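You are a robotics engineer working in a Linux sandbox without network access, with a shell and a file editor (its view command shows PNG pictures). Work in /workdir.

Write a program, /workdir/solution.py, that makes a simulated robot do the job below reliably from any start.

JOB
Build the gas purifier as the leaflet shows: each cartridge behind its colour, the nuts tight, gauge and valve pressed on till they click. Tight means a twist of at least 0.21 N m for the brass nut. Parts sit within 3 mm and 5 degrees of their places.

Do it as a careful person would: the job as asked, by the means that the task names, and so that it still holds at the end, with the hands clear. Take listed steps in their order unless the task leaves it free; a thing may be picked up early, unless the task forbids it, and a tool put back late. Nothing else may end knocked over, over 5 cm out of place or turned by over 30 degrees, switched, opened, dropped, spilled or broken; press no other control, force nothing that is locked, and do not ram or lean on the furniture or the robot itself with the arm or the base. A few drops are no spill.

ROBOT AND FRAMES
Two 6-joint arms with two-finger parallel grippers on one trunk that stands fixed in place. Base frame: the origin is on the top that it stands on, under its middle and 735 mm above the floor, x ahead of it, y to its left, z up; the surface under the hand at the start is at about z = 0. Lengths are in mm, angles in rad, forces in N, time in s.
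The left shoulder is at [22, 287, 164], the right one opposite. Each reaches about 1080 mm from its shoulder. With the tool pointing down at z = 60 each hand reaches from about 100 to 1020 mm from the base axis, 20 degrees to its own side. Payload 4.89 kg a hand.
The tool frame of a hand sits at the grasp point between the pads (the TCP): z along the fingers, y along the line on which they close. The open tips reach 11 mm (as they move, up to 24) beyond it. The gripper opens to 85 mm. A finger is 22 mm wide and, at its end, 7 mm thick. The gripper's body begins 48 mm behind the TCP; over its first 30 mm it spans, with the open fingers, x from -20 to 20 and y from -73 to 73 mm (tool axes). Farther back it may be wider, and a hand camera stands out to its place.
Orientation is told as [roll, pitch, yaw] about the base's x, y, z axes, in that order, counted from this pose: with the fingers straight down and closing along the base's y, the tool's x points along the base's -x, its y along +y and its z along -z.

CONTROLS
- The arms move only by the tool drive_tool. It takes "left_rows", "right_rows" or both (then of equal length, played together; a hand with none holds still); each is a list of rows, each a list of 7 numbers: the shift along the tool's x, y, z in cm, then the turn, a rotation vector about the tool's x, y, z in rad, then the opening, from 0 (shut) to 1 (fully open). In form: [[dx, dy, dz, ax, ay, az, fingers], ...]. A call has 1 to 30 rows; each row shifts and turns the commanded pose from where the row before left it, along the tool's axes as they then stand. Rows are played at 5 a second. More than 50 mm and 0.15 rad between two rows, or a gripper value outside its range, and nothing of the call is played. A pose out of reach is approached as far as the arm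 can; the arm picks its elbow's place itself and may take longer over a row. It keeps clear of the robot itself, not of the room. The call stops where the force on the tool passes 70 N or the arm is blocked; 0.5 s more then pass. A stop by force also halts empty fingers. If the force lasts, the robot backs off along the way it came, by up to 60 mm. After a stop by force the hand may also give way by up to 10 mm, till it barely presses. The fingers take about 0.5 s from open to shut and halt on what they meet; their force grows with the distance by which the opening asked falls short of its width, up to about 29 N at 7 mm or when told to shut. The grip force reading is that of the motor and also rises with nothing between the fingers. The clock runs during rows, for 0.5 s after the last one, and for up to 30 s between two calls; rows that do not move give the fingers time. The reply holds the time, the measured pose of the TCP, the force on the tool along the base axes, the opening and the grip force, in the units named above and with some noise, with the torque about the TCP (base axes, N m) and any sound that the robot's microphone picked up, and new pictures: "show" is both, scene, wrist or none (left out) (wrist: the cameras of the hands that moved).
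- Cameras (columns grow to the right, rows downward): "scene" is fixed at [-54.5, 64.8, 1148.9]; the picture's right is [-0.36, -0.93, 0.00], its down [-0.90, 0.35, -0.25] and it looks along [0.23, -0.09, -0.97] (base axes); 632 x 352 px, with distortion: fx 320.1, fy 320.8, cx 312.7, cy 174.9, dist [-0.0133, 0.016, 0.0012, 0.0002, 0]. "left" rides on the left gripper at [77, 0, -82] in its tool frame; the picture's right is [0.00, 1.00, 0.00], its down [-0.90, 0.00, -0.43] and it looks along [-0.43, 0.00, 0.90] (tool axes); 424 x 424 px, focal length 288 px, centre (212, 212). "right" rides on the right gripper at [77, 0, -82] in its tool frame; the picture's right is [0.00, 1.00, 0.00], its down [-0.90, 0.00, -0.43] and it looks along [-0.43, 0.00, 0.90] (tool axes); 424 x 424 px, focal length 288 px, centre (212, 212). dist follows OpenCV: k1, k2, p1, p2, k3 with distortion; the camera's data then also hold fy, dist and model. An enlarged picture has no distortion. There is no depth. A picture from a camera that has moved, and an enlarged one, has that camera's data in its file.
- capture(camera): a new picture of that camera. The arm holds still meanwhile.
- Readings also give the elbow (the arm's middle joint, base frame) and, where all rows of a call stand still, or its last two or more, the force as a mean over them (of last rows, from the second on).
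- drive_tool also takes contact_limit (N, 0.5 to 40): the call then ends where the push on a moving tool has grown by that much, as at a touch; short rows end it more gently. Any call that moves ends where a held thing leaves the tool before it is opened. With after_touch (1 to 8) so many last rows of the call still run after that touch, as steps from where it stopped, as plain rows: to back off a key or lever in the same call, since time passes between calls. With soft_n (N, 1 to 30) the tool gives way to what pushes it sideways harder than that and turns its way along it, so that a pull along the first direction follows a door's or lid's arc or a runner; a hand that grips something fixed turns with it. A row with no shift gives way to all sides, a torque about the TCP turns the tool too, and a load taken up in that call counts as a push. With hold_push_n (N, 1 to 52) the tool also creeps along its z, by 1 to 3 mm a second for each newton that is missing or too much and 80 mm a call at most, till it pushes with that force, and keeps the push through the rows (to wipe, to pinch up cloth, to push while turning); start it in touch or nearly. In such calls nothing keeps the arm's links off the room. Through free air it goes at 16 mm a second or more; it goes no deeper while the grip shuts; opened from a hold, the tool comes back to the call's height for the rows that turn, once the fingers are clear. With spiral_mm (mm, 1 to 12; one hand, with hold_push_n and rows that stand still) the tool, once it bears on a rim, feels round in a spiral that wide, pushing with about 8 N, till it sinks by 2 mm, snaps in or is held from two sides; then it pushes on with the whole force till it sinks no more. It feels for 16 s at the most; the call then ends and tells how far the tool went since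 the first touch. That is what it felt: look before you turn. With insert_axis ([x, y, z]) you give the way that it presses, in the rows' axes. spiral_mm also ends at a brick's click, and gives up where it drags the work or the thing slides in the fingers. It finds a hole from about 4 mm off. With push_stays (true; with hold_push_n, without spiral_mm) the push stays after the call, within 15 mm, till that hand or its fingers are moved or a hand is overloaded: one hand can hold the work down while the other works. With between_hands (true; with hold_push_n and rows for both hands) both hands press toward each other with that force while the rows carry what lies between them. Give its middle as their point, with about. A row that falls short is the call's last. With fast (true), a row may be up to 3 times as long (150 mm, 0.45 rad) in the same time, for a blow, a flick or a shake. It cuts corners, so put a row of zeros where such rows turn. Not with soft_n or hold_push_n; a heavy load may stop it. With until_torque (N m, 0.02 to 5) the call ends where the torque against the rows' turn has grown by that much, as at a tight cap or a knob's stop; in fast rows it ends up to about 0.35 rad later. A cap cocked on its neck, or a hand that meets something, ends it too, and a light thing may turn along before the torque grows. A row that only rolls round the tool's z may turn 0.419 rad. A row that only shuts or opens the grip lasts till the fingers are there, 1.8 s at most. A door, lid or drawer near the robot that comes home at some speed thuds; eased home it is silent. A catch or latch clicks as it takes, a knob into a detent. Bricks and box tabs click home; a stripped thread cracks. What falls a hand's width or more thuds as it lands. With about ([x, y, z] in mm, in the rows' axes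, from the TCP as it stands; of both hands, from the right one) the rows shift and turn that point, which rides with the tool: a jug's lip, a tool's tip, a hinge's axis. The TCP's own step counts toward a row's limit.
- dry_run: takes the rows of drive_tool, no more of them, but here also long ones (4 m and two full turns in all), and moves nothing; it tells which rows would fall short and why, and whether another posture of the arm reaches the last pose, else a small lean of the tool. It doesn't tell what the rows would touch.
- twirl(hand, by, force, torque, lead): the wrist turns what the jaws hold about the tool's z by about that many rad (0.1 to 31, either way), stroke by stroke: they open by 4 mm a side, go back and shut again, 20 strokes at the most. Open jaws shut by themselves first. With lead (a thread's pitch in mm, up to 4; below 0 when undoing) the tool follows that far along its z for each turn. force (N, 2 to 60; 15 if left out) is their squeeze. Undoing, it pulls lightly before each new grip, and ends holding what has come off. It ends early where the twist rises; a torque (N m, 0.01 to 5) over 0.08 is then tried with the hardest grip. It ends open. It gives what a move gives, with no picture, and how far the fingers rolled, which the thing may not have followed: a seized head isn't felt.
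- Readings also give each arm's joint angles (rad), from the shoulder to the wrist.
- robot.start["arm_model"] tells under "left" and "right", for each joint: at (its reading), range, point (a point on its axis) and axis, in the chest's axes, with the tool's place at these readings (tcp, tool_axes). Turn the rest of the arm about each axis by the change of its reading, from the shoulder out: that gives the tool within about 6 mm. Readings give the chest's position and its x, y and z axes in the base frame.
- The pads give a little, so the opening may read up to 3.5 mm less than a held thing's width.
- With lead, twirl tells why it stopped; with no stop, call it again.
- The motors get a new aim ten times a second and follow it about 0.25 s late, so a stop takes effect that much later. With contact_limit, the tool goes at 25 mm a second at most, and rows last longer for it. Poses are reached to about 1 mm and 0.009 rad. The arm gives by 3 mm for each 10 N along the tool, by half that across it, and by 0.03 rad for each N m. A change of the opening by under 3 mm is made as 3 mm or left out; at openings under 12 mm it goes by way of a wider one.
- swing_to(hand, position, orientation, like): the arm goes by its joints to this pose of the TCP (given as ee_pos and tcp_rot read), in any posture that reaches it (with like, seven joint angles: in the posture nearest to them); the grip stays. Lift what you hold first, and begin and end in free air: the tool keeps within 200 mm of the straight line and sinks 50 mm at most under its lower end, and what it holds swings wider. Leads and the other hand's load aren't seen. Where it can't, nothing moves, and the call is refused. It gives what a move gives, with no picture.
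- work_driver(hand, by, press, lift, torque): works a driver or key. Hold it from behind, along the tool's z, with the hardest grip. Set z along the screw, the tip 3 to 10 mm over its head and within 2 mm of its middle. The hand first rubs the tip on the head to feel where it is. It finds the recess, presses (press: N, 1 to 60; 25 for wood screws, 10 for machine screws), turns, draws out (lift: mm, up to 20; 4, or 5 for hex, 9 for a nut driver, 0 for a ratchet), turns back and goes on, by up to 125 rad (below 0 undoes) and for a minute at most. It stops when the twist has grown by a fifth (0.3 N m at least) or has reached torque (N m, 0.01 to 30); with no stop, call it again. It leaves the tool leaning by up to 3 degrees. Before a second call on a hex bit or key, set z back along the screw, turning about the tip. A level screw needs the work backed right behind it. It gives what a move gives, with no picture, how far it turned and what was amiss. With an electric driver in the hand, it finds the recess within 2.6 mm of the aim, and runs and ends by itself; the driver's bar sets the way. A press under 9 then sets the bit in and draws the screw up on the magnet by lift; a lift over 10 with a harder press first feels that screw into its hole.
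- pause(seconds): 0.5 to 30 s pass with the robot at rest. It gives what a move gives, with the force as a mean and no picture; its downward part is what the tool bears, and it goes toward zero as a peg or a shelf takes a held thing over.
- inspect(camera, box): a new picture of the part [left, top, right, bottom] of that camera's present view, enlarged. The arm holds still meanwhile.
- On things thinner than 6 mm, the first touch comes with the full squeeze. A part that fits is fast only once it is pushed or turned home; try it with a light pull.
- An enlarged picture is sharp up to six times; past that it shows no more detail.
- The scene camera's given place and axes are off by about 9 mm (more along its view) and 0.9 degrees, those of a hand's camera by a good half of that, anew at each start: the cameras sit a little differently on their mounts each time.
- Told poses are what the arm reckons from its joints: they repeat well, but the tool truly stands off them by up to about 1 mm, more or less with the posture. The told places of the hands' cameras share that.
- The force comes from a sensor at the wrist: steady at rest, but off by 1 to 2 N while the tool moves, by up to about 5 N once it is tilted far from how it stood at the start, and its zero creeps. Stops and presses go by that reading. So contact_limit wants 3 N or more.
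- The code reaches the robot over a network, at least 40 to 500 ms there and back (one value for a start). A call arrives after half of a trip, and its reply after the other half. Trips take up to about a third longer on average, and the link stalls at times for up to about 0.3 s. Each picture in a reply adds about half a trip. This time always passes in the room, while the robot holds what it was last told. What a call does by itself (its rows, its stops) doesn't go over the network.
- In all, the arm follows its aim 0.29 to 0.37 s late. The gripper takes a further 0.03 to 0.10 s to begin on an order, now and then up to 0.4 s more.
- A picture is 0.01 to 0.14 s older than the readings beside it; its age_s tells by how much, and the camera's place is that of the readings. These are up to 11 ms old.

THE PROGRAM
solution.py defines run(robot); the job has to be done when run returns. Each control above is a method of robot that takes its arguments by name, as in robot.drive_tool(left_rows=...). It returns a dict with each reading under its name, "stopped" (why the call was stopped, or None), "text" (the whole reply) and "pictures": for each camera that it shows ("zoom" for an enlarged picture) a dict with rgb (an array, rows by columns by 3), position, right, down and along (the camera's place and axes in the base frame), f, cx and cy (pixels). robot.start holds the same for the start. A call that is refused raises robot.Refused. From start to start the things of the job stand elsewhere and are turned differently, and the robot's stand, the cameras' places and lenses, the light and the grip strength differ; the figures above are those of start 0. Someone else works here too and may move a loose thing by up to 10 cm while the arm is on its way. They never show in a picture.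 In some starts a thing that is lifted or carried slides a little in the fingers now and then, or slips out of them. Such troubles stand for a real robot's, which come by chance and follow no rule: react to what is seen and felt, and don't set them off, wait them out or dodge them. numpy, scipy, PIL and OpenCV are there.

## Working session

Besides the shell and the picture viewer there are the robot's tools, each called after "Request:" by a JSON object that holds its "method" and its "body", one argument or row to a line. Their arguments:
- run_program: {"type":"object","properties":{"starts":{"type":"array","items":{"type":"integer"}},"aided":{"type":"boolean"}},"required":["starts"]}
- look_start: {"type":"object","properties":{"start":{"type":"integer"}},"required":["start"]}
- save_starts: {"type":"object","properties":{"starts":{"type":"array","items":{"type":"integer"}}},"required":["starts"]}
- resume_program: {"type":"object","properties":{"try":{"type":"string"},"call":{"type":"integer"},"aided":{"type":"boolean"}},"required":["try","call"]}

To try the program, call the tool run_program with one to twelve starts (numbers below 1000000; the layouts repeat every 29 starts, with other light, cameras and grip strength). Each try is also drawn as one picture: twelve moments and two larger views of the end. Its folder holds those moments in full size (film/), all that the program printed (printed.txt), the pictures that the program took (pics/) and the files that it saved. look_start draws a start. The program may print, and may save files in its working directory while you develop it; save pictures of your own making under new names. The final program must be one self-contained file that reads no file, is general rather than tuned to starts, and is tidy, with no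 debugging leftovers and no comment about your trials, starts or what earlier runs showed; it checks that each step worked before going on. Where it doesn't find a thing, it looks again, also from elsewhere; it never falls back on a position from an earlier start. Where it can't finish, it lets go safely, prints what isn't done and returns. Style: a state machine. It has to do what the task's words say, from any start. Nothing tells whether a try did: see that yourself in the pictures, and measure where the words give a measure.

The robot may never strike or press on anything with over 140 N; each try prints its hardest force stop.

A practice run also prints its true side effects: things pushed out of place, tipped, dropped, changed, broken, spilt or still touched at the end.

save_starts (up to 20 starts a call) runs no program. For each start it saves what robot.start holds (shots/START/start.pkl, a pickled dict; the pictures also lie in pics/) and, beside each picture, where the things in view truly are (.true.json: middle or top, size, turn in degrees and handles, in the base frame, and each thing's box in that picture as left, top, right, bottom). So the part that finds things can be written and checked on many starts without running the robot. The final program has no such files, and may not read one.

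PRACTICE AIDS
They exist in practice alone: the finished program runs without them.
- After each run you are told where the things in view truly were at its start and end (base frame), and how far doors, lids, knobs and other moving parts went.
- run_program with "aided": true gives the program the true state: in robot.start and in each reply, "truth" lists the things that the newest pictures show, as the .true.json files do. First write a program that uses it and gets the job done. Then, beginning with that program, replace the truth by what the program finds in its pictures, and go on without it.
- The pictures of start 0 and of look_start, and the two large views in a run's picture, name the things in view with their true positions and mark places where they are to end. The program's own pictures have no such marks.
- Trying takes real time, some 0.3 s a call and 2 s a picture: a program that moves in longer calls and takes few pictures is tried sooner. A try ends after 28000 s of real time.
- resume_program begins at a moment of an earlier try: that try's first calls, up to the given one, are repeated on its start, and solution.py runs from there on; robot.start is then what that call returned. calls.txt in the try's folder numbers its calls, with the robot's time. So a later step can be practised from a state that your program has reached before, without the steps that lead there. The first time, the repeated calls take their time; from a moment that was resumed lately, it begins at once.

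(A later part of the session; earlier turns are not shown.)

```bash
cd /workdir && cat src/d2_boards.py src/d3_parts.py src/d4_finding.py
```

```text
# ---------------------------------------------------------------- leaflets

def features(view):
    if "features" not in view.cache:
        grey = cv2.cvtColor(np.clip(view.tones() * 220, 0, 255).astype(np.uint8), cv2.COLOR_RGB2GRAY)
        keys, descriptors = cv2.SIFT_create(contrastThreshold=0.015, sigma=1.2).detectAndCompute(
            grey, view.open.astype(np.uint8))
        rays = unit(view.rays(np.array([key.pt for key in keys]).reshape(-1, 2) - 0.25))
        view.cache["features"] = rays, descriptors
    return view.cache["features"]


def raised_points(views):
    """Points well above the table, triangulated from the features that two views share."""
    points = [np.zeros((0, 3))]
    for k, first in enumerate(views):
        for second in views[:k]:
            base = second.place - first.place
            (rays_a, marks_a), (rays_b, marks_b) = features(first), features(second)
            if np.linalg.norm(base) < 60 or min(len(rays_a), len(rays_b)) < 2:
                continue
            cosine = rays_a @ rays_b.T
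            sine2 = np.maximum(1 - cosine ** 2, 1e-6)
            depth_a = ((rays_a @ base)[:, None] - cosine * (rays_b @ base)) / sine2
            z = first.place[2] + depth_a * rays_a[:, 2:]
            off_plane = np.abs(unit(np.cross(base, rays_a)) @ rays_b.T)
            possible = (off_plane < 0.03) & (sine2 > 0.01) & (depth_a > 80) & (z > -30) & (z < 330)
            unlike = np.sqrt(np.maximum(dot(marks_a, marks_a)[:, None] - 2 * marks_a @ marks_b.T
                                        + dot(marks_b, marks_b), 0))
            unlike = np.where(possible, unlike, 420.0)
            best, next_best = np.partition(unlike, 1, axis=1)[:, :2].T
            match = unlike.argmin(1)
            good = (best < 0.75 * next_best) & (unlike.argmin(0)[match] == np.arange(len(match)))
            points.append(first.place + depth_a[good, match[good]][:, None] * rays_a[good])
    points = np.vstack(points)
    return points[(points[:, 2] > 15) & (np.hypot(points[:, 0], points[:, 1]) < 1400)]


BOARD_WIDTH, BOARD_TOP, BOARD_SLOPE, BOARD_DEPTH = 420.0, 265.0, 0.51, 193.0


@dataclass(eq=False)
class Board:
    """A standing leaflet: `place` is the middle of its front edge, and it leans back along `yaw`."""
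    place: np.ndarray
    yaw: float
    half_width: float

    def distance(self, p):
        x, y, z = np.moveaxis((p - self.place) @ yawed(self.yaw), -1, 0)
        back_slope = (BOARD_DEPTH - BOARD_SLOPE * BOARD_TOP) / BOARD_TOP
        section = np.max([(BOARD_SLOPE * z - x) / np.hypot(1, BOARD_SLOPE), z - BOARD_TOP,
                          (x - BOARD_DEPTH + back_slope * z) / np.hypot(1, back_slope)], 0)
        return corner_distance(section, np.abs(y) - self.half_width)

    def corners(self):
        section = [(0.0, 0.0), (BOARD_SLOPE * BOARD_TOP, BOARD_TOP), (BOARD_DEPTH, 0.0)]
        local = [[x, side * self.half_width, z] for x, z in section for side in (-1, 1)]
        return self.place + np.array(local) @ yawed(self.yaw).T


def find_boards(points):
    """The leaning sheets in a cloud of points."""
    boards = []
    while len(points) > 30 and len(boards) < 3:
        most, best = 0, None
        for yaw in np.radians(np.arange(0, 360, 2)):
            x, y, z = (points @ yawed(yaw)).T
            counts, xs, ys = np.histogram2d(x - BOARD_SLOPE * z, y, (500, 150), [[-1500, 1500]] * 2,
                                            weights=np.minimum(z / 100, 1))
            counts = ndimage.uniform_filter(counts, (3, 21), mode="constant") * 63
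            i, j = np.unravel_index(counts.argmax(), counts.shape)
            if counts[i, j] > most:
                most, best = counts[i, j], (yaw, xs[i] + 3, ys[j] + 10)
        if most < 25:
            break
        yaw, front, middle = best
        for _ in range(4):
            x, y, z = (points @ yawed(yaw)).T
            on = (np.abs(x - BOARD_SLOPE * z - front) < 12) & (np.abs(y - middle) < 235) & (z < BOARD_TOP + 15)
            slope = np.polyfit(y[on], (x - BOARD_SLOPE * z)[on], 1)[0]
            yaw -= slope
            x, y, z = (points[on] @ yawed(yaw)).T
            front, (low, high) = np.median(x - BOARD_SLOPE * z), np.percentile(y, [0.7, 99.3])
            middle = (low + high) / 2
        unseen = max(0.0, BOARD_WIDTH - 35 - (high - low)) / 2
        board = Board(yawed(yaw) @ [front, middle, 0.0], yaw, BOARD_WIDTH / 2 + 4 + unseen)
        if (z > 130).sum() < 30 or high - low < 120:
            break
        boards.append(board)
        points = points[(board.distance(points) > 40) & ~on]
    return boards


# ---------------------------------------------------------------- the parts

@dataclass(frozen=True)
class Drum:
    """A cylinder on a part's axis, from `low` to `high` over the part's foot."""
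    low: float
    high: float
    radius: float
    colour: str
    bevel: float = 1.0
    face: str = ""


@dataclass(frozen=True)
class Kind:
    """A part's shape from its foot up, with its widest drum last, and the height of its foot when fitted."""
    name: str
    drums: tuple
    bore: float
    seat: float
    lying_pitch: float = 0.0

    @property
    def height(self):
        return self.drums[-1].high

    @property
    def radius(self):
        return self.drums[-1].radius

    @property
    def band(self):
        """The stretch of its length by which it is gripped."""
        return np.linspace(max(self.drums[-1].low, self.height - 30), self.height, 15)

    @property
    def opening(self):
        return 2 * self.radius + 22


CARTRIDGES = {colour: Kind(f"{name} cartridge", (Drum(0, 84, 15, colour),), 4.9, 38.0)
              for name, colour in zip(("drying", "oxygen", "carbon"), LABEL_COLOURS)}
SLEEVE = Kind("sleeve", (Drum(0, 100, 23.5, "clear", 0.2),), 20.0, 30.0)
LID = Kind("lid", (Drum(0, 7, 19.5, "black", 2.5), Drum(7, 21, 25, "black")), 5.0, 123.0)
NUT = Kind("brass nut", (Drum(0, 5, 9, "brass"), Drum(5, 17, 14, "brass", 1.5)), 4.4, 144.0)
GAUGE = Kind("gauge", (Drum(0, 17.5, 11.5, "brass"), Drum(17.5, 36, 20, "steel", 1.0, "dial")), 0.0, 35.0, 0.42)
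VALVE = Kind("relief valve", (Drum(0, 17, 11.5, "brass"), Drum(17, 24, 9, "brass"), Drum(24, 40, 14, "red")),
             0.0, 35.0, 0.1)
TALL_PARTS = [*CARTRIDGES.values(), *[SLEEVE] * 3]
ALL_PARTS = [*TALL_PARTS, *[LID, NUT] * 3, GAUGE, VALVE]


@dataclass(eq=False)
class Part:
    """One part, with its axis running from its foot to its top."""
    kind: Kind
    foot: np.ndarray
    axis: np.ndarray

    @staticmethod
    def resting(kind, place, axis):
        """The part as it rests on the table with its middle over `place`."""
        flat = np.sqrt(max(1 - axis[2] ** 2, 0.0))
        lowest = min(end * axis[2] - drum.radius * flat for drum in kind.drums for end in (drum.low, drum.high))
        return Part(kind, at_height(at_height(place, 0) - axis * kind.height / 2, -lowest), np.array(axis, float))

    def at(self, height):
        return self.foot + height * self.axis

    def out_of(self, place, axes):
        """The part, given in the frame with this place and these axes, in the base frame."""
        return Part(self.kind, place + axes @ self.foot, axes @ self.axis)

    def into(self, place, axes):
        return Part(self.kind, (self.foot - place) @ axes, self.axis @ axes)

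    @property
    def middle(self):
        return self.at(self.kind.height / 2)

    @property
    def upright(self):
        return self.axis[2] > 0.9

    @property
    def lying(self):
        return abs(self.axis[2]) <= 0.9

    def distance(self, p):
        along = (p - self.middle) @ self.axis
        side = np.sqrt(np.maximum(dot(p - self.middle, p - self.middle) - along ** 2, 0)) - self.kind.radius
        return corner_distance(side, np.abs(along) - self.kind.height / 2)

    def corners(self):
        return np.vstack([ring_edges(self.at(end), self.axis, self.kind.radius, ANY_STEP, 16).points
                          for end in (0, self.kind.height)])

    def balls(self):
        radius, height = self.kind.radius, self.kind.height
        inset = min(radius / 2, height / 2)
        return balls_along(self.at(inset), self.at(height - inset), np.hypot(radius, inset), 2 + int(height / 25))

    def colours_along(self, eye, rays):
        """The colour that each ray from the eye meets on the part, or '' if it misses."""
        start, speed = (eye - self.foot) @ self.axis, rays @ self.axis
        offset, drift = eye - self.at(start), rays - speed[:, None] * self.axis
        speed = np.where(np.abs(speed) < 1e-9, 1e-9, speed)
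        rate = np.maximum(dot(drift, drift), 1e-12)
        closest = -(drift @ offset) / rate
        colours, nearest = np.full(len(rays), "", "U8"), np.full(len(rays), np.inf)
        for drum in self.kind.drums:
            half = np.sqrt(np.maximum(closest ** 2 - (offset @ offset - drum.radius ** 2) / rate, 0))
            first, last = np.sort([(drum.low - start) / speed, (drum.high - start) / speed], 0)
            entry = np.maximum(first, closest - half)
            hit = (entry < np.minimum(last, closest + half)) & (entry < nearest)
            on_top = (first > closest - half) & (speed < 0)
            colours[hit] = np.where(on_top, drum.face or drum.colour, drum.colour)[hit]
            nearest[hit] = entry[hit]
        return colours


def lying_axis(kind, yaw):
    return np.cos(kind.lying_pitch) * heading(yaw) + np.sin(kind.lying_pitch) * UP


COLOUR_STEPS = {"brass": YELLOWER, "blue": -YELLOWER, "orange": np.array([1.0, -0.2, -0.8]),
                "red": np.array([1.0, -0.5, -0.5]), "black": -LIGHTER, "clear": np.array([-1.5, 0.6, 0.6]),
                "steel": ANY_STEP}


def rim_edges(drum, end, way, eye, inside):
    """The outline of one bevelled end of a drum, and where on it the wall faces the eye."""
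    ring = ring_edges(end * UP, UP, drum.radius, inside, int(16 + 2.5 * drum.radius))
    normals = np.cross(ring.tangents, eye - ring.points)
    on_face = np.abs(normals[:, 2:]) > np.abs(dot(normals, ring.outward))[:, None]
    ring.points = ring.points - drum.bevel * np.where(on_face, ring.outward, way * UP)
    ring.outward = unit(ring.outward + way * UP)
    return ring, dot(ring.points * [1, 1, 0], unit(eye - ring.points)) / drum.radius


def part_edges(kind, eye):
    """The edges of a part that show from the eye, in the part's own frame."""
    pieces = []
    for drum in kind.drums:
        inside = COLOUR_STEPS[drum.colour]
        own = [flank_edges((drum.low + drum.bevel) * UP, UP, drum.high - drum.low - 2 * drum.bevel, drum.radius,
                           eye, inside, 2.0)]
        for end, way in ((drum.low, -1), (drum.high, 1)):
            ring, faces_eye = rim_edges(drum, end, way, eye, inside)
            own.append(ring.where(faces_eye < 0 if (eye[2] - end) * way > 0 else faces_eye > 0))
        own = Edges.join(own)
        for other in kind.drums:
            if other is not drum:
                own = own.where(~hidden_by(own, eye, (other.low - 1.5) * UP, UP, other.high - other.low + 3,
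                                           other.radius + 0.5))
        pieces.append(own)
    end = kind.height if eye[2] > kind.height else 0.0
    if kind is SLEEVE:
        rim = ring_edges(end * UP, UP, kind.radius, ANY_STEP, 60)
        pieces += [rim.where(facing(rim, eye) > 0), ring_edges(end * UP, UP, kind.bore, ANY_STEP, 60)]
    elif kind.bore and abs(unit(eye - end * UP)[2]) > 0.4:
        pieces.append(ring_edges(end * UP, UP, kind.bore, -LIGHTER, 20))
    return Edges.join(pieces)


# ---------------------------------------------------------------- finding parts

GRID_STEP = 4.0
TABLE_GRID = np.stack(np.meshgrid(np.arange(-100, 1060, GRID_STEP), np.arange(-760, 760, GRID_STEP),
                                  indexing="ij"), -1)
NO_SHIFT = np.zeros((1, 3))
GOOD_LIKENESS, FAIR_LIKENESS, NO_LIKENESS = 0.5, 0.3, 0.1


def likeness_in(view, usable, part, shifts):
    """How like the part each shifted place looks, from -1 to 1, and how much of it shows."""
    sight = part.middle - view.place
    if sight @ view.axes[:, 2] < 0.55 * np.linalg.norm(sight):
        return np.zeros(len(shifts)), np.zeros(len(shifts))
    spacing = max(part.kind.radius / 5, 3.0)
    half = int(np.hypot(part.kind.radius, part.kind.height / 2) / spacing) + 5
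    steps = np.arange(-half, half + 1) * spacing
    first, second = across(unit(sight))
    screen = part.middle + steps[:, None, None] * first + steps[None, :, None] * second
    colours = part.colours_along(view.place, screen.reshape(-1, 3) - view.place).reshape(screen.shape[:2])
    inside = colours != ""
    off = ndimage.distance_transform_edt(~inside)
    round_it = (off > 1.5) & (off < 3.2)
    colours[round_it] = "table"
    agreeing, shown = np.zeros((2, 2, len(shifts)))
    for colour in np.unique(colours[inside | round_it]):
        pixels = view.project(screen[colours == colour] + shifts[:, None])
        weights = view.sample(usable, pixels)
        agreeing[int(colour == "table")] += dot(weights, view.sample(view.colour(colour), pixels))
        shown[int(colour == "table")] += weights.sum(1)
    share = shown[0] / inside.sum() * shown[1] / round_it.sum()
    return (agreeing / np.maximum(shown, 1e-6)).sum(0) - 1, share / max(view.pixel_size(part.middle), 1.0)


def likeness(masked_views, part, shifts=NO_SHIFT):
    scores, weights = np.moveaxis([likeness_in(view, usable, part, shifts) for view, usable in masked_views], 1, 0)
    return (scores * weights).sum(0) / (weights.sum(0) + 0.15)


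def colour_spots(masked_views, colour, z, count):
    """The places at this height where the views agree most on a patch of this colour."""
    points = np.concatenate([TABLE_GRID, np.full(TABLE_GRID.shape[:2] + (1,), z)], -1).astype(np.float32)
    total, weight = 0.0, 0.3
    for view, usable in masked_views:
        pixels = view.project(points)
        seen = view.sample(usable, pixels)
        found = seen * view.sample(view.colour(colour), pixels)
        near, wide = (cv2.blur(found, (n, n)) / (cv2.blur(seen, (n, n)) + 1e-3) for n in (5, 25))
        total, weight = total + seen * (near - wide), weight + seen
    evidence = cv2.GaussianBlur(total / weight, (0, 0), 1.0)
    peaks = (evidence == ndimage.maximum_filter(evidence, 9)) & (evidence > 0.12)
    return points[peaks][np.argsort(-evidence[peaks])[:count]].astype(float)


def settle_on(masked_views, kind, spot, axes):
    """The best resting pose near `spot` of the part's widest drum, of those with these axes."""
    widest = kind.drums[-1]
    offset = (kind.height - widest.low - widest.high) / 2
    best, best_score = None, -np.inf
    steps = np.array([[x, y, 0.0] for x in range(-2, 3) for y in range(-2, 3)])
    for axis in axes:
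        part = Part.resting(kind, spot + offset * axis, axis)
        for size in (kind.height / 12, 1.5):
            scores = likeness(masked_views, part, size * steps)
            part.foot = part.foot + size * steps[scores.argmax()]
            if scores.max() < 0.15:
                break
        if scores.max() > best_score:
            best, best_score = part, scores.max()
    return best, best_score


def rests_of(kind):
    """The ways a part can rest: groups of axes, each with a handicap for being unusual."""
    both_ends_alike = len(kind.drums) == 1
    yaws = np.arange(0, np.pi if both_ends_alike else 2 * np.pi, np.pi / 8)
    rests = [([UP], 0.0), ([lying_axis(kind, yaw) for yaw in yaws], 0.0 if kind is VALVE else 0.1)]
    return rests if both_ends_alike else rests + [([-UP], 0.1)]


def sight_parts(views, kinds, known, fixed):
    """Finds as many of these kinds of part as show in the views, clear of the `known` parts."""
    masked_views = [(view, view.without(fixed + known)) for view in views]
    guesses = []
    for kind in dict.fromkeys(kinds):
        widest = kind.drums[-1]
        for axes, handicap in rests_of(kind):
            sample = Part.resting(kind, np.zeros(3), axes[0])
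            on_top = widest.face and sample.upright
            colour = widest.face if on_top else widest.colour if not widest.face else kind.drums[0].colour
            z = sample.at(widest.high if on_top else (widest.low + widest.high) / 2)[2]
            for spot in colour_spots(masked_views, colour, z, kinds.count(kind) + 9):
                shown = [likeness_in(*pair, Part.resting(kind, spot, axes[0]), NO_SHIFT)[1][0] for pair in masked_views]
                part, score = settle_on([masked_views[k] for k in np.argsort(shown)[-5:]], kind, spot, axes)
                guesses.append((score - handicap, part))
    found, wanted = [], list(kinds)
    for score, part in sorted(guesses, key=lambda guess: -guess[0]):
        core = np.array([part.at(part.kind.height * share) for share in (0.2, 0.5, 0.8)])
        free = all(thing.distance(core).min() > 0.5 * part.kind.radius for thing in fixed + known + found)
        if score > GOOD_LIKENESS and free and part.kind in wanted:
            wanted.remove(part.kind)
            found.append(part)
    return found


# ---------------------------------------------------------------- measuring parts

GOOD_EDGES = 0.35


def frame_of(axis):
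    return np.column_stack([*across(axis), axis])


def in_front_of(view, part, things):
    """Those of the things that hide some of the part."""
    starts = part.corners()[::2, None]
    lines = starts + np.linspace(0.02, 1, 40)[:, None] ** 2 * (view.place - starts)
    return [thing for thing in things if thing is not part and thing.distance(lines).min() < 0]


def best_shift(view, usable, part, within):
    """The level shift that makes the part most like the view, that likeness, and how much shows there."""
    steps = np.arange(-within, within + 1, 2.0)
    shifts = np.array([[x, y, 0.0] for x in steps for y in steps])
    scores, shown = likeness_in(view, usable, part, shifts)
    best = np.argmax(scores * shown / (shown + 0.15) - 0.002 * np.linalg.norm(shifts, axis=1))
    return shifts[best], scores[best], shown[best]


def fit_part(view, usable, kind, pose_of, spread):
    """The part whose edges fit best as `pose_of` varies from zero, and the share of them that agree."""
    start = np.zeros(len(spread))
    first_axis = pose_of(start)[1]

    def frame(values):
        foot, axis = pose_of(values)
        return foot, turn_between(first_axis, axis) @ frame_of(first_axis)

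    reaches = np.maximum(np.geomspace(3.0, 0.9, 5) / view.pixel_size(pose_of(start)[0]), np.linspace(3, 2, 5))
    values, share = fit_pose([view], lambda eye: part_edges(kind, eye), frame, start, np.array(spread), reaches,
                             usable)
    return Part(kind, *pose_of(values)), share


def measure_resting(view, part, others, within):
    """The part as a close view shows it within that distance of where it was, or None."""
    usable = view.without(in_front_of(view, part, others))
    shift, score, shown = best_shift(view, usable, part, within)

    def pose_of(values):
        axis = yawed(values[2]) @ part.axis
        return part.middle + shift + [*values[:2], 0.0] - axis * part.kind.height / 2, axis

    found, share = fit_part(view, usable, part.kind, pose_of, [5.0, 5.0, 0.3])
    return found if score > FAIR_LIKENESS and shown > 0.1 and share > GOOD_EDGES else None


def measure_seated(view, part, others):
    """The part as the view shows it on its rod or port, higher or lower than it should be, or None."""
    usable = view.without(in_front_of(view, part, others))
    rises = np.arange(-4, 19, 1.0)
    scores, shown = likeness_in(view, usable, part, rises[:, None] * UP)
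    best, best_share = None, GOOD_EDGES
    for rise in {0.0, rises[scores.argmax()]}:
        found, share = fit_part(view, usable, part.kind, lambda v: (part.at(rise) + v, UP), [0.15, 0.15, 5.0])
        if share > best_share:
            best, best_share = found, share
    return best


class Grip:
    """A held part and its edges just as they showed when it was taken, in the tool frame."""

    def __init__(self, view, held):
        self.held, frame = held, frame_of(held.axis)
        model = part_edges(held.kind, ((view.place - view.tool_place) @ view.tool_axes - held.foot) @ frame)
        model = Edges(held.foot + model.points @ frame.T, model.tangents @ frame.T, model.outward @ frame.T,
                      model.inside)
        sighting = sight_edges(view, model, view.tool_place, view.tool_axes, 1.3 / view.pixel_size(view.tool_place))
        self.edges = sighting.edges
        depths = (view.tool_place + self.edges.points @ view.tool_axes.T - view.place) @ view.axes[:, 2:]
        self.edges.points = (view.place + depths * view.rays(sighting.pixels) - view.tool_place) @ view.tool_axes

    def measure(self, view):
        """The part as it lies between the pads now, having slid down or swung, or None."""
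        down, pivot = unit(-UP @ view.tool_axes * [1, 0, 1]), self.held.at(self.held.kind.band.mean())

        def motion(values):
            swing = turn([0.0, values[2], 0.0])
            return pivot - swing @ pivot + values[0] * down + values[1] * np.cross(down, [0.0, 1.0, 0.0]), swing

        def pose_of(values):
            shift, swing = motion(values)
            return view.tool_place + view.tool_axes @ shift, view.tool_axes @ swing

        reaches = np.maximum(np.geomspace(1.6, 0.3, 5) / view.pixel_size(view.tool_place), 2.0)
        best, best_share = None, GOOD_EDGES
        for slid, swung in product((0.0, 3.0, 6.0, 10.0, -3.0), (0.0, -0.12, 0.12)):
            values, share = fit_pose([view], lambda eye: self.edges, pose_of, np.array([slid, 0.0, swung]),
                                     np.array([3.0, 0.15, 0.02]), reaches)
            if share > best_share:
                best, best_share = self.held.out_of(*motion(values)), 1.15 * share
        return best
```

```bash
cd /workdir && cat src/e_motion.py src/f_cell.py
```

```text
# ---------------------------------------------------------------- moving

NO_LOAD = np.zeros((0, 4))
LINK_HULL = {"post": 6.0, "shoulder": 22.0, "upper": 28.0, "fore": 16.0, "wrist": 6.0, "hand": 0.0}
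ROW_SHIFT, ROW_TURN, ROWS_PER_CALL = 45.0, 0.14, 30
TRAVEL_ROOM = 20.0
OVER_PARTS = 112.0


def pose_line(position, axes, to_position, to_axes, count):
    """`count` poses on the straight way from one pose to another, the last included."""
    share = np.arange(1, count + 1)[:, None] / count
    return position + share * (to_position - position), axes @ turn(share * rotvec_of(axes.T @ to_axes))


def riding_balls(opening, held=None):
    """The hand, and the part that it holds, as balls in the tool frame."""
    return np.vstack([hand_balls(opening), NO_LOAD if held is None else held.balls()])


class Arm:
    """One arm: its latest readings, the part that it holds (in the tool frame), and its moves."""

    def __init__(self, cell, name):
        self.cell, self.name = cell, name
        start = cell.robot.start
        self.kinematics = Kinematics(start["arm_model"][name], start["chest position"])
        self.asked_opening = FULL_OPENING
        self.held = None
        self.mount_error = np.zeros(6)

    def reading(self, key):
        return np.array(self.cell.readings[f"{self.name}_{key}"], float)

    @property
    def position(self):
        return self.reading("ee_pos")

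    @property
    def axes(self):
        return Rotation.from_euler("xyz", self.reading("tcp_rot")).as_matrix() @ DOWN

    @property
    def joints(self):
        return self.reading("joint angles")[ARM_JOINTS]

    @property
    def opening(self):
        return float(np.clip(self.reading("opening"), 0, FULL_OPENING))

    def grips(self, kind):
        return -4.0 < self.opening - 2 * kind.radius < 2.0

    def carried(self):
        """The held part in the base frame."""
        return self.held.out_of(self.position, self.axes)

    def riding_balls(self):
        return riding_balls(self.opening, self.held)

    def hull(self, joints, riding):
        """The arm's groups of balls, grown to the size with which the links meet things."""
        groups = self.kinematics.balls(joints, riding)
        return {name: balls + [0, 0, 0, LINK_HULL[name]] for name, balls in groups.items()}

    def clearance(self, joints, riding=None, ignore=(), other_joints=None, floor=0.0):
        """Room left round the arm at each of these joint readings; below zero is a collision.

        With no `floor`, the fingers and what they hold may come down to the table."""
        joints, riding = np.atleast_2d(joints), self.riding_balls() if riding is None else riding
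        room = np.full(len(joints), -np.inf)
        valid = ~np.isnan(joints).any(1)
        if not valid.any():
            return room
        groups = self.hull(joints[valid], riding)
        other = self.cell.arms[OTHER[self.name]]
        partner = other.hull(other.joints if other_joints is None else other_joints, other.riding_balls())
        things = MAST + [BENCH, Balls(np.vstack(list(partner.values())))] + self.cell.obstacles(ignore)

        def gap(balls):
            return np.min([(thing.distance(balls[..., :3]) - balls[..., 3]).min(1) for thing in things], 0)

        def own_gap(first, second):
            apart = np.linalg.norm(first[:, :, None, :3] - second[:, None, :, :3], axis=-1)
            return (apart - first[:, :, None, 3] - second[:, None, :, 3]).min((1, 2))

        trunk = np.concatenate([groups["shoulder"], groups["upper"][:, :10]], 1)
        outer = np.concatenate([groups["wrist"], groups["hand"]], 1)
        low = np.concatenate([groups["fore"], groups["wrist"],
                              groups["hand"][:, :BULKY_BALLS if floor is None else None]], 1)
        gaps = [gap(np.concatenate([groups["upper"][:, 3:], groups["fore"], outer], 1)),
                (low[..., 2] - low[..., 3]).min(1) - max(floor or 0.0, self.cell.floor)]
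        # The robot knows these gaps exactly, so a few millimetres are as good as ample room.
        for exact in (gap(trunk[:, :8]), own_gap(outer, np.concatenate([groups["post"], trunk], 1)),
                      own_gap(groups["fore"][:, 4:], groups["post"])):
            gaps.append(5.0 * exact)
        room[valid] = np.min(gaps, 0)
        return room

    # -- planning

    def straight(self, joints, position, axes=None):
        """The joints along a straight move of the tool from where `joints` put it."""
        start, start_axes = self.kinematics.forward(joints)
        axes = start_axes if axes is None else axes
        count = max(np.linalg.norm(position - start) / 15, np.linalg.norm(rotvec_of(start_axes.T @ axes)) / 0.1)
        return self.kinematics.inverse(*pose_line(start, start_axes, position, axes, int(count) + 1))

    def sweep(self, joints, goal):
        count = int(np.abs((goal - joints) * [3.0, 2.5, 2.0, 1.2, 1.0, 0.6]).max() / 0.06) + 1
        return np.linspace(joints, goal, count + 1)[1:]

    def route_over(self, start, goal, height, via=None):
        """Up to `height`, across by the joints (by way of `via`), and down to the goal."""
        ends = []
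        for joints in (start, goal):
            position = self.kinematics.forward(joints)[0]
            rise = self.straight(joints, at_height(position, height)) if position[2] < height - 1 else NO_LOAD
            if np.isnan(rise).any():
                return None
            ends.append(np.array([joints, *rise]))
        stops = [ends[0][-1], ends[1][-1]] if via is None else [ends[0][-1], via, ends[1][-1]]
        legs = [ends[0][1:]] + [self.sweep(a, b) for a, b in zip(stops, stops[1:])] + [ends[1][-2::-1]]
        return [leg for leg in legs if len(leg)]

    def can_turn(self, start, goal, ignore):
        """Whether the shoulder, which nothing can lift, passes over everything as the first joint turns."""
        joints = np.linspace([start, 0, 0, 0, 0, 0], [goal, 0, 0, 0, 0, 0], 20)
        balls = self.hull(joints, NO_LOAD)["shoulder"]
        room = np.min([(thing.distance(balls[..., :3]) - balls[..., 3]).min(1)
                       for thing in [BENCH] + self.cell.obstacles(ignore)], 0)
        return room.min() > min(room[0] - 0.3, 0.0)

    def route(self, goal, start=None, **around):
        """The lowest way to the goal that passes over all loose parts with room to spare, or None.

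        It comes as legs of joint readings. Room may be short only while leaving or arriving."""
        start = self.joints if start is None else start
        if self.clearance(goal, **around)[0] < 0 or not self.can_turn(start[0], goal[0], around.get("ignore", ())):
            return None
        riding = around.get("riding", self.riding_balls())
        hang = max((riding[:, 3] - riding[:, :3] @ self.kinematics.forward(q)[1][2]).max() for q in (start, goal))
        trials = [(OVER_PARTS + hang + more, None) for more in (0, 35, 70, 120, 190, 280, 380)] + [(0.0, None)]
        random = np.random.default_rng(0)
        for _ in range(40):
            via = (start + goal) / 2 + random.normal(0, [0.5, 0.35, 0.35, 0.0, 0.0, 0.5])
            via[3] = via[1] + via[2]
            inside = (via > self.kinematics.limits[:, 0] + 0.1) & (via < self.kinematics.limits[:, 1] - 0.1)
            if inside.all() and self.kinematics.forward(via)[0][2] > OVER_PARTS + hang:
                trials.append((random.choice([0.0, 330.0, 420.0]), via))
        best, best_room = None, 3.0
        for height, via in trials:
            legs = self.route_over(start, goal, height, via)
            if legs is None:
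                continue
            if self.clearance(np.vstack(legs)[3:-3:4], **around).min(initial=0.0) < -15:
                continue
            room = self.clearance(np.vstack([start, *legs]), **around)
            ends = np.minimum(np.maximum.accumulate(room), np.maximum.accumulate(room[::-1])[::-1])
            tightest = room[room < ends - 1.5].min(initial=np.inf)
            if tightest >= TRAVEL_ROOM:
                return legs
            if tightest > best_room:
                best, best_room = legs, tightest
        return best

    # -- driving

    def rows_through(self, positions, orientations):
        rows, position, axes = [], self.position, self.axes
        for to_position, to_axes in zip(positions, orientations):
            rows.append([*(axes.T @ (to_position - position) / 10), *rotvec_of(axes.T @ to_axes),
                         self.asked_opening / FULL_OPENING])
            position, axes = to_position, to_axes
        return np.array(rows).tolist()

    def play(self, rows, **options):
        """Plays rows; gives the reply of the last call, or of the one that was stopped."""
        for first in range(0, len(rows), ROWS_PER_CALL):
            reply = self.cell.call("drive_tool", **{f"{self.name}_rows": rows[first:first + ROWS_PER_CALL]},
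                                   **options)
            if self.held and self.asked_opening == 0 and not self.grips(self.held.kind):
                raise Trouble(f"the {self.held.kind.name} slipped out of the fingers")
            if reply["stopped"]:
                break
        return reply

    def follow(self, legs):
        positions, orientations = [self.position], [self.axes]
        for leg in legs:
            places, turns = self.kinematics.forward(leg)
            for k in range(len(leg)):
                if (k == len(leg) - 1 or np.linalg.norm(places[k + 1] - positions[-1]) > ROW_SHIFT
                        or np.linalg.norm(rotvec_of(orientations[-1].T @ turns[k + 1])) > ROW_TURN):
                    positions.append(places[k])
                    orientations.append(turns[k])
        return self.play(self.rows_through(positions[1:], orientations[1:]))

    def travel(self, goal):
        """Goes to these joint readings by a free way."""
        for _ in range(3):
            legs = self.route(goal)
            if legs is None:
                raise Trouble(f"the {self.name} arm finds no free way")
            reply = self.follow(legs)
            if reply["stopped"]:
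                raise Trouble(f"the {self.name} arm was stopped: {reply['stopped']}")
            if np.abs(self.joints - goal).max() < 0.05:
                return
        raise Trouble(f"the {self.name} arm falls short of its aim")

    def move(self, position, axes=None, step=ROW_SHIFT, **options):
        """Moves the tool in a straight line, `step` mm a row at most."""
        axes = self.axes if axes is None else axes
        count = max(np.linalg.norm(position - self.position) / step,
                    np.linalg.norm(rotvec_of(self.axes.T @ axes)) / ROW_TURN)
        return self.play(self.rows_through(*pose_line(self.position, self.axes, position, axes, int(count) + 1)),
                         **options)

    def settle(self, position, axes, point=np.zeros(3)):
        """Moves to a pose and corrects it until this point of the tool frame is on its mark."""
        for _ in range(4):
            self.go(position, axes)
            miss = np.linalg.norm(self.position + self.axes @ point - position - axes @ point)
            if miss < 0.6 and np.linalg.norm(rotvec_of(axes.T @ self.axes)) < 0.012:
                return

    def go(self, position, axes=None):
        """A straight move through free air."""
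        stopped = self.move(position, axes, 30.0)["stopped"]
        if stopped or np.linalg.norm(self.position - position) > 5:
            raise Trouble(f"the {self.name} arm did not reach its aim: {stopped or 'it fell short'}")

    def feel(self, position, limit, step=1.5):
        """A straight move, slow at both ends, that ends at a touch; tells whether there was one."""
        start, length = self.position, np.linalg.norm(position - self.position)
        gone = [0.0]
        while gone[-1] < length or len(gone) == 1:
            gone.append(min(length, gone[-1] + (5.0 if 10 < gone[-1] < length - 20 else step)))
        rows = self.rows_through([start + far * unit(position - start) for far in gone[1:]], [self.axes] * len(gone))
        return bool(self.play(rows, contact_limit=limit)["stopped"])

    def push(self, force, **options):
        """Pushes straight down with this force; gives the reply."""
        return self.play(self.rows_through([self.position] * 10, [self.axes] * 10), hold_push_n=force, **options)

    def set_opening(self, opening):
        self.asked_opening = float(np.clip(opening, 0, FULL_OPENING))
        return self.play([[0.0] * 6 + [self.asked_opening / FULL_OPENING]])


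# ---------------------------------------------------------------- the work cell

PICTURE_SIZE, FOCAL = 424, 288.0
OVER_LEAFLETS = 280.0


def high_pose(inward, lean=0.0, sway=0.0):
    """Joints that hold the hand high over the table, with the arm turned `inward`."""
    return np.array([inward, 0.0, 1.05, 1.05 + lean, np.pi / 2 - sway, 0.0])


def parked(inward):
    """Joints that hold the whole arm up and out of the other one's way."""
    return np.array([inward, 0.0, 0.5, 0.5, np.pi / 2, 0.0])


class Cell:
    """The robot and what is known of the things round it."""

    def __init__(self, robot):
        self.robot, self.readings = robot, robot.start
        self.arms = {hand: Arm(self, hand) for hand in HANDS}
        self.floor = OVER_LEAFLETS
        self.manifold, self.boards = None, []
        self.loose, self.fitted, self.lost, self.look_alikes = [], [], [], []
        self.work_places, self.surroundings = [], None
        self.bare_table = None
        self.random = np.random.default_rng(1)

    def call(self, control, **arguments):
        try:
            reply = getattr(self.robot, control)(**arguments)
        except self.robot.Refused as refusal:
            raise Trouble(f"{control} was refused: {refusal}") from refusal
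        if "left_ee_pos" in reply:
            self.readings = reply
        return reply

    def fixed(self):
        return self.boards + ([] if self.manifold is None else self.manifold.solids) + self.fitted

    def obstacles(self, ignore=()):
        things = self.fixed() + self.loose + self.lost + self.look_alikes + [self.surroundings]
        return [thing for thing in things if thing is not None and thing not in ignore]

    @contextmanager
    def supposing(self, part, moved=None):
        """For a moment, takes it that the part were moved there, or gone."""
        loose = self.loose
        self.loose = [other for other in loose if other is not part] + ([moved] if moved else [])
        try:
            yield
        finally:
            self.loose = loose

    def missing(self):
        """The kinds of the parts whose places are not known."""
        kinds = list(ALL_PARTS)
        for part in self.loose + self.fitted:
            kinds.remove(part.kind)
        return kinds

    def lose(self, part):
        """Notes that a part is not where it was; its last place is still kept clear."""
        self.loose = [other for other in self.loose if other is not part]
        self.lost.append(part)

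    def add_found(self, parts):
        for part in parts:
            alike = [other for other in self.lost if other.kind is part.kind]
            if alike:
                self.lost.remove(min(alike, key=lambda other: flat_distance(other.middle, part.middle)))
            self.loose.append(part)
        self.widen_work_area(part.middle for part in parts)

    def recheck(self, view):
        """Gives up the loose parts that this view would show well, but does not."""
        for part in list(self.loose):
            usable = view.without(in_front_of(view, part, self.fixed() + self.loose))
            _, score, shown = best_shift(view, usable, part, 8)
            if score < NO_LIKENESS and min(shown, likeness_in(view, usable, part, NO_SHIFT)[1][0]) > 0.5:
                self.lose(part)

    def sight_missing(self, views, kinds=None):
        return sight_parts(views, kinds or self.missing(), self.loose + self.look_alikes, self.fixed())

    def widen_work_area(self, places):
        self.work_places += list(places)
        self.surroundings = Surroundings(self.work_places, [arm.kinematics.foot for arm in self.arms.values()])

    def map_bare_table(self, views):
        """Notes, for each place on the table, how far it is from anything that is not bare table."""
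        ground = np.concatenate([TABLE_GRID, np.zeros(TABLE_GRID.shape[:2] + (1,))], -1)
        bare, seen = 0.0, 0.3
        for view in views:
            pixels = view.project(ground)
            usable = view.sample(view.without(self.fixed() + self.loose), pixels)
            bare, seen = bare + usable * view.sample(view.colour("table"), pixels), seen + usable
        known = np.any([part.distance(ground) < 25 for part in self.loose] + [bare > 0.6 * seen], 0)
        self.bare_table = GRID_STEP * ndimage.distance_transform_edt(known)

    # -- looking

    def look(self, arm, points=None):
        """A new view from this hand, enlarged round `points` if they are given."""
        if points is None:
            picture = self.call("capture", camera=arm.name)["pictures"][arm.name]
        else:
            local = ((points - arm.position) @ arm.axes - CAMERA_PLACE) @ CAMERA_AXES
            pixels = np.clip(PICTURE_SIZE / 2 + FOCAL * local[:, :2] / np.maximum(local[:, 2:], 20), 0, PICTURE_SIZE)
            half = int(np.clip(np.ptp(pixels, axis=0).max() / 2 + 24, 36, PICTURE_SIZE / 2))
            x, y = np.clip((pixels.min(0) + pixels.max(0)) / 2, half, PICTURE_SIZE - half).astype(int).tolist()
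            picture = self.call("inspect", camera=arm.name, box=[x - half, y - half, x + half, y + half])
            picture = picture["pictures"]["zoom"]
        return View(picture, arm, self.robot_balls(arm))

    def robot_balls(self, arm):
        """All of the robot that may show in this hand's pictures."""
        own, other = (a.kinematics.balls(a.joints, hand_balls(a.opening)) for a in (arm, self.arms[OTHER[arm.name]]))
        fingers = own.pop("hand") + [0, 0, 0, 1.0]
        return np.vstack([fingers, np.vstack([*own.values(), *other.values(), MAST_BALLS]) + [0, 0, 0, 7.0]])

    def vantages(self, arm, target, distances, earlier, front=None):
        """Joints from which the camera has a free sight of `target`, the least like the earlier views first.

        With `front`, the camera is on that side of the target."""
        count, draw = 500, self.random.uniform
        axes = np.array([tool_axes(*pair) for pair in zip(draw(-np.pi, np.pi, count), draw(-0.8, 0.6, count))])
        aims = unit(np.column_stack([draw(-0.15, 0.15, count), draw(-0.3, 0.0, count), np.ones(count)]))
        sights = np.einsum("nij,nj->ni", axes, aims @ CAMERA_AXES.T)
        ranges = draw(*distances, count)
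        cameras = target - ranges[:, None] * sights
        joints = arm.kinematics.inverse(cameras - axes @ CAMERA_PLACE, axes)
        if front is not None:
            joints[sights @ front > -0.45] = np.nan
        free = arm.clearance(joints, floor=OVER_PARTS) > 15
        joints, axes, sights, ranges = joints[free], axes[free], sights[free], ranges[free]
        if not len(joints):
            return joints
        steps = np.linspace(20, 260, 25)
        lines = target - steps[:, None] * sights[:, None]
        own, other = arm.kinematics.balls(joints, NO_LOAD), self.arms[OTHER[arm.name]]
        links = np.concatenate([own["post"], own["shoulder"], own["upper"]], 1)
        things = [thing for thing in self.fixed() + self.loose + MAST if thing.distance(target) > 0]
        things.append(Balls(np.vstack(list(other.kinematics.balls(other.joints, NO_LOAD).values()))))
        gaps = np.minimum(np.min([thing.distance(lines) for thing in things], 0) + 15,
                          (np.linalg.norm(lines[:, :, None] - links[:, None, :, :3], axis=-1)
                           - links[:, None, :, 3]).min(2))
        novelty = np.ones(len(joints))
        for view in earlier:
            if view.arm is arm:
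                novelty = np.minimum(novelty, np.linalg.norm(sights - unit(target - view.place), axis=1)
                                     + 0.3 * np.linalg.norm(axes[..., 1] - view.tool_axes[:, 1], axis=1)
                                     + np.maximum(np.linalg.norm(target - view.place) - distances[1], 0) / 300)
        merit = (novelty + 0.04 * np.minimum(gaps.min(1), 25) - ranges / 1000
                 - 0.03 * np.abs(joints - arm.joints).max(1))
        order = np.argsort(-merit)
        return joints[order[gaps.min(1)[order] > 15]]

    def go_to_see(self, arm, target, distances, earlier, front=None):
        """Brings the hand's camera to a new place from which `target` shows; False if there is none."""
        self.park(self.arms[OTHER[arm.name]])
        for joints in self.vantages(arm, target, distances, earlier, front)[:3]:
            if arm.route(joints) is not None:
                arm.travel(joints)
                return True
        return False

    def reach(self, arm, joints):
        """Takes the arm to these joints, with the other one parked to let it; False if it cannot."""
        other = self.arms[OTHER[arm.name]]
        for parking in self.parkings(other):
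            if arm.route(joints, other_joints=parking) is not None:
                self.park(other, parking)
                arm.travel(joints)
                return True
        return False

    def parkings(self, arm):
        """The parked postures that the arm can get to, the nearest first."""
        now = arm.joints[0]
        for inward in [now] + [angle for angle in (0.55, 0.0, -0.55, 0.3, -0.3) if abs(angle - now) > 0.1]:
            if np.abs(arm.joints - parked(inward)).max() < 0.05 or arm.route(parked(inward)) is not None:
                yield parked(inward)

    def park(self, arm, joints=None):
        joints = next(self.parkings(arm), None) if joints is None else joints
        if joints is None:
            raise Trouble(f"the {arm.name} arm cannot get out of the way")
        if np.abs(arm.joints - joints).max() > 0.05:
            arm.travel(joints)
```

```bash
cd /workdir && cat src/g_plan.py
```

```text
# ---------------------------------------------------------------- planning the handling

PAD_HALF_WIDTH, PAD_LENGTH, OVER_TABLE = 11.0, 37.0, 2.5
AMPLE_ROOM, SCANT_ROOM = 10.0, 2.5
HOVER_MORE, OVER_PIN = 55.0, 25.0
ALL_YAWS = np.arange(24) * np.pi / 12
LEAN_LIMITS = (-1.25, 0.8)


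@dataclass(eq=False)
class Seat:
    """A place on the manifold for one part: on the rod or port at `spot`."""
    kind: Kind
    spot: tuple
    done: bool = False


@dataclass
class Stance:
    """A pose of the tool at a part's place, and the straight way out of it."""
    position: np.ndarray
    axes: np.ndarray
    way: np.ndarray
    clear: float
    far: float
    room: float

    def backed(self, distance):
        return self.position + distance * self.way

    def far_joints(self, arm):
        return arm.kinematics.inverse(self.backed(self.far), self.axes)


@dataclass
class Plan:
    """How one arm takes a part to its seat or, with no seat, to a better place on the table."""
    arm: Arm
    parking: np.ndarray
    part: Part
    hold: Part
    pick: Stance
    place: Stance
    seat: Seat = None

    @property
    def room(self):
        return min(self.pick.room, self.place.room)

    @property
    def outcome(self):
        return self.hold.out_of(self.place.position, self.place.axes)


def finger_tips(opening):
    return np.array([[x, 0.0, tip_reach(opening)] for x in (-PAD_HALF_WIDTH, PAD_HALF_WIDTH)])


def hold_for(part, axes, leans):
    """The part in the tool frame, as much on the pads as the table allows at each of these leans."""
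    kind, tips = part.kind, finger_tips(2 * part.kind.radius)
    hold = Part(kind, -kind.band.mean() * (part.axis @ axes), part.axis @ axes)
    shifts = np.array([[x, 0.0, z] for x in np.arange(-14, 14.5) for z in np.arange(-5, 40, 0.5)])
    band = hold.foot + kind.band[:, None] * hold.axis + shifts[:, None]
    depth = np.minimum(PAD_HALF_WIDTH - np.abs(band[..., 0]),
                       PAD_LENGTH / 2 - np.abs(band[..., 2] - tips[0, 2] + PAD_LENGTH / 2))
    on_pads = step_up(depth, 0.0, 1.5).mean(1)
    for lean in leans:
        up = tool_axes(0.0, lean)[2]
        on_pads *= (tips @ up).min() - (hold.corners() @ up).min() - shifts @ up >= OVER_TABLE
    best = np.argmax(on_pads - 0.006 * np.abs(shifts[:, 0]) + 0.001 * shifts[:, 2])
    hold.foot = hold.foot + shifts[best]
    return hold if on_pads[best] > 0.45 else None


def best_of(plans):
    """The first plan with ample room, or else the roomiest, or None."""
    best = None
    for plan in plans:
        if best is None or plan.room > best.room:
            best = plan
        if best.room >= AMPLE_ROOM:
            break
    return best


class Planner:
    """Finds grasps and ways for the cell as it stands now."""

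    def __init__(self, cell, shunned):
        self.cell, self.shunned = cell, shunned
        self.known_parkings, self.known_fits, self.known_outcomes = {}, {}, {}

    def crews(self):
        """Each arm with each parked posture of the other."""
        for hand in ("right", "left"):
            if hand not in self.known_parkings:
                self.known_parkings[hand] = list(self.cell.parkings(self.cell.arms[OTHER[hand]]))
            for parking in self.known_parkings[hand]:
                yield self.cell.arms[hand], parking

    def stances(self, arm, parking, hold, poses, ignore, lift=None):
        """The stances that put the held part's foot as in `poses` (foot, tool axes), the best first."""
        options = []
        for foot, axes in poses:
            position = foot - axes @ hold.foot
            for way in [UP] + ([-axes[:, 2]] if lift is None and axes[2, 2] > -0.99 else []):
                clear = (hold.corners() @ (way @ axes)).max() - (finger_tips(30) @ (way @ axes)).min() + 12
                options.append(Stance(position, axes, way, clear, max(lift or 0.0, clear + HOVER_MORE), 0.0))
        shares = np.linspace(0, 1, 5)
        joints = arm.kinematics.inverse(np.array([[s.backed(share * s.far) for share in shares] for s in options]),
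                                        np.array([[s.axes] * len(shares) for s in options]))
        joints[np.ptp(joints[..., 5], axis=1) > 2] = np.nan
        joints[np.isnan(joints).any((1, 2))] = np.nan
        riding = riding_balls(hold.kind.opening, None if lift else hold)
        rooms = arm.clearance(joints.reshape(-1, 6), riding, ignore, parking, None).reshape(len(options), -1).min(1)
        for option, room in zip(options, rooms):
            option.room = room
            if any(hand == arm.name and np.linalg.norm(option.position - position) < 30
                   and np.abs(option.axes - axes).max() < 0.3 for hand, position, axes in self.shunned):
                option.room = min(room, SCANT_ROOM + 0.5)
        rooms = np.array([option.room for option in options])
        merit = np.minimum(rooms, 25) - np.nan_to_num(np.abs(joints[:, 0, 5] - arm.joints[5]) + np.abs(joints[:, 0, 5]))
        return [options[k] for k in np.argsort(-merit) if rooms[k] >= SCANT_ROOM]

    def stack_at(self, seat):
        """The seat's rod or port and the parts that are on it."""
        pin = self.cell.manifold.pins[seat.spot]
        return [pin] + [part for part in self.cell.fitted if flat_distance(part.foot, pin.place) < 10]

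    def fit_stances(self, arm, parking, hold, lean, seat):
        key = (arm.name, parking[0], lean, seat)
        if key not in self.known_fits:
            foot = self.cell.manifold.point([*seat.spot, seat.kind.seat], arm.name)
            stack = self.stack_at(seat)
            self.known_fits[key] = self.stances(arm, parking, hold, [(foot, tool_axes(yaw, lean)) for yaw in ALL_YAWS],
                                                stack, stack[0].top - seat.kind.seat + OVER_PIN)
        return self.known_fits[key]

    @staticmethod
    def gets_to(arm, parking, pick, kind):
        """Whether the arm has a free way to the part."""
        return arm.route(pick.far_joints(arm), riding=riding_balls(kind.opening), other_joints=parking) is not None

    @staticmethod
    def gets_on(plan):
        """Whether the arm has a free way on with the part."""
        arm, riding = plan.arm, riding_balls(2 * plan.part.kind.radius, plan.hold)
        return arm.route(plan.place.far_joints(arm), plan.pick.far_joints(arm), riding=riding, ignore=[plan.part],
                         other_joints=plan.parking) is not None

    def fits(self, part, seat):
        """Plans that take the part straight to its seat. What is screwed or pressed is held upright."""
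        if not part.upright:
            return
        for lean in (0.0,) if part.kind in (NUT, GAUGE, VALVE) else (0.0, -0.25, 0.25, -0.5, 0.5):
            hold = hold_for(part, tool_axes(0.0, lean), [lean])
            for arm, parking in self.crews() if hold else ():
                places = self.fit_stances(arm, parking, hold, lean, seat)
                poses = [(part.foot, tool_axes(yaw, lean)) for yaw in ALL_YAWS]
                picks = self.stances(arm, parking, hold, poses, [part]) if places else []
                plans = (Plan(arm, parking, part, hold, pick, place, seat) for pick, place in zip(picks[:3], places * 3)
                         if self.gets_to(arm, parking, pick, part.kind))
                yield from islice(filter(self.gets_on, plans), 1)

    def free_spots(self, part):
        """Places on the bare table that are well clear of everything, the handiest first."""
        spots = np.concatenate([TABLE_GRID, np.full(TABLE_GRID.shape[:2] + (1,), 15.0)], -1)[::5, ::5]
        inside = ConvexHull(np.array(self.cell.work_places)[:, :2]).equations
        bases = [Post(arm.kinematics.foot, 190.0, 100.0) for arm in self.cell.arms.values()]
        gaps = np.min([thing.distance(spots) for thing in self.cell.obstacles([part]) + MAST + bases], 0)
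        gaps = np.minimum(gaps, self.cell.bare_table[::5, ::5] + 25) - part.kind.radius
        free = (gaps > 45) & ((spots[..., :2] @ inside[:, :2].T + inside[:, 2]).max(-1) < 30)
        away = np.linalg.norm(spots - at_height(part.middle, 15), axis=-1)
        free &= (away > 50) | (not part.upright)
        cost = away - 4 * np.minimum(gaps, 90)
        chosen = []
        for spot in spots[free][np.argsort(cost[free])]:
            if all(flat_distance(spot, other) > 55 for other in chosen):
                chosen.append(spot)
        return chosen

    def handy_spots(self, part, seat):
        """The free spots at which an arm that reaches the seat can take the part upright, and its room at the seat."""
        spots, handy, seat_room = self.free_spots(part)[:40], set(), 0.0
        hold = hold_for(Part.resting(part.kind, np.zeros(3), UP), tool_axes(0.0), [0.0])
        poses = [(at_height(spot, 0), tool_axes(yaw)) for spot in spots for yaw in ALL_YAWS[1::6]]
        for hand in HANDS if spots else ():
            for arm, parking in self.crews():
                places = self.fit_stances(arm, parking, hold, 0.0, seat) if arm.name == hand else []
                if places and self.gets_to(arm, parking, places[0], part.kind):
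                    picks = [s for s in self.stances(arm, parking, hold, poses, [part]) if s.room >= 1.5 * AMPLE_ROOM]
                    handy |= {k for k, spot in enumerate(spots) for s in picks if flat_distance(s.position, spot) < 20}
                    seat_room = max(seat_room, places[0].room)
                    break
        return [spots[k] for k in sorted(handy)], seat_room

    @staticmethod
    def turns(part):
        """Ways to take the part up and set it down: tool yaws, the lean at first and the lean at last."""
        if part.upright:
            return [(ALL_YAWS, lean, lean) for lean in (0.0, -0.25, 0.25, -0.5, 0.5, -0.75, -1.0)]
        if part.lying:
            yaw, rise = np.arctan2(part.axis[1], part.axis[0]), np.arccos(part.axis[2])
            swings = [([yaw], rise), ([yaw + np.pi], -rise)]
        else:
            yaw, swings = None, [(ALL_YAWS, np.pi / 2), (ALL_YAWS, -np.pi / 2)]
        turns = [(yaws, *(lean, lean - abs(swing))[::-int(np.sign(swing))])
                 for lean in (0.55, 0.4, 0.7) for yaws, swing in swings]
        return turns + ([([yaw, yaw + np.pi], lean, lean) for lean in (0.0, -0.4, 0.4)] if part.lying else [])

    def moves(self, part, spots, helps):
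        """Plans that set the part down on one of the spots so that it `helps`, nearer to upright if they can."""
        for yaws, lean, last_lean in self.turns(part) if spots else ():
            hold = hold_for(part, tool_axes(yaws[0], lean), [lean, last_lean])
            for arm, parking in self.crews() if hold else ():
                poses = [(part.foot, tool_axes(yaw, lean)) for yaw in yaws
                         if np.allclose(tool_axes(yaw, lean) @ hold.axis, part.axis, atol=0.05)]
                picks = [pick for pick in self.stances(arm, parking, hold, poses, [part])[:3]
                         if self.gets_to(arm, parking, pick, part.kind)]
                plans = (Plan(arm, parking, part, hold, picks[0], place)
                         for place in self.rests(arm, parking, part, hold, last_lean, spots)) if picks else ()
                yield from islice((plan for plan in islice(plans, 24) if helps(plan) and self.gets_on(plan)), 1)

    def rests(self, arm, parking, part, hold, lean, spots):
        """Stances that set the held part down on the spots: a few for each, ample room first."""
        scant = []
        for spot in spots:
            poses = [(Part.resting(part.kind, spot, axes @ hold.axis).foot, axes)
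                     for axes in (tool_axes(yaw, lean) for yaw in ALL_YAWS[::2])]
            places = [place for place in self.stances(arm, parking, hold, poses, [part]) if place.way is UP]
            for place in places[:6 if hold.out_of(*poses[0]).lying else 1]:
                if place.room >= AMPLE_ROOM:
                    yield place
                else:
                    scant.append(place)
        yield from scant

    def afterwards(self, move, question):
        """The answer of a planner for the cell as the move would leave it."""
        key = (move.part, *np.round([*move.outcome.foot, *10 * move.outcome.axis]))
        if key not in self.known_outcomes:
            moved = move.outcome
            with self.cell.supposing(move.part, moved):
                self.known_outcomes[key] = question(Planner(self.cell, self.shunned), moved)
        return self.known_outcomes[key]

    def relays(self, part, seat):
        """Moves after which the part is easy to fit, or at least one turn nearer to upright."""
        def progress(planner, moved):
            if moved.upright:
                return planner.fit_room(moved, seat) >= min(AMPLE_ROOM, seat_room - 1)
            return not part.lying or any(planner.moves(moved, spots[:6], lambda move: move.outcome.upright))

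        spots, seat_room = self.handy_spots(part, seat)
        return self.moves(part, spots, lambda move: self.afterwards(move, progress))

    def clearings(self, pairs):
        """Moves that take away another part that bars the way to one of these parts or seats."""
        def unbarred(planner, _=None):
            return any(planner.fit_room(part, seat) > 0 or (not part.upright and any(planner.relays(part, seat)))
                       for part, seat in pairs if part in self.cell.loose)

        places = [part.middle for part, _ in pairs] + [self.stack_at(seat)[0].place for _, seat in pairs]
        places += [arm.kinematics.foot for arm in self.cell.arms.values()]
        gaps = {other: min(flat_distance(other.middle, place) for place in places) for other in self.cell.loose}
        for other in sorted(gaps, key=gaps.get):
            with self.cell.supposing(other):
                bars = gaps[other] < 260 and unbarred(Planner(self.cell, self.shunned))
            if bars:
                self.known_outcomes = {}
                yield from self.moves(other, self.free_spots(other), lambda move: self.afterwards(move, unbarred))

    def fit_room(self, part, seat):
        plan = best_of(self.fits(part, seat))
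        return plan.room if plan else 0.0

    def next_plan(self, seats):
        """The best next move toward filling one of these seats, or None."""
        pairs = [(part, seat) for seat in seats for part in self.cell.loose if part.kind is seat.kind]
        first_pairs = list({part: seat for part, seat in reversed(pairs)}.items())
        plan = best_of(plan for pair in first_pairs for plan in self.fits(*pair))
        if plan is None or plan.pick.room < AMPLE_ROOM:
            move = best_of(move for pair in first_pairs for move in self.relays(*pair))
            if move and (plan is None or move.room > plan.room + 4):
                return move
        return plan or best_of(self.clearings(first_pairs))
```

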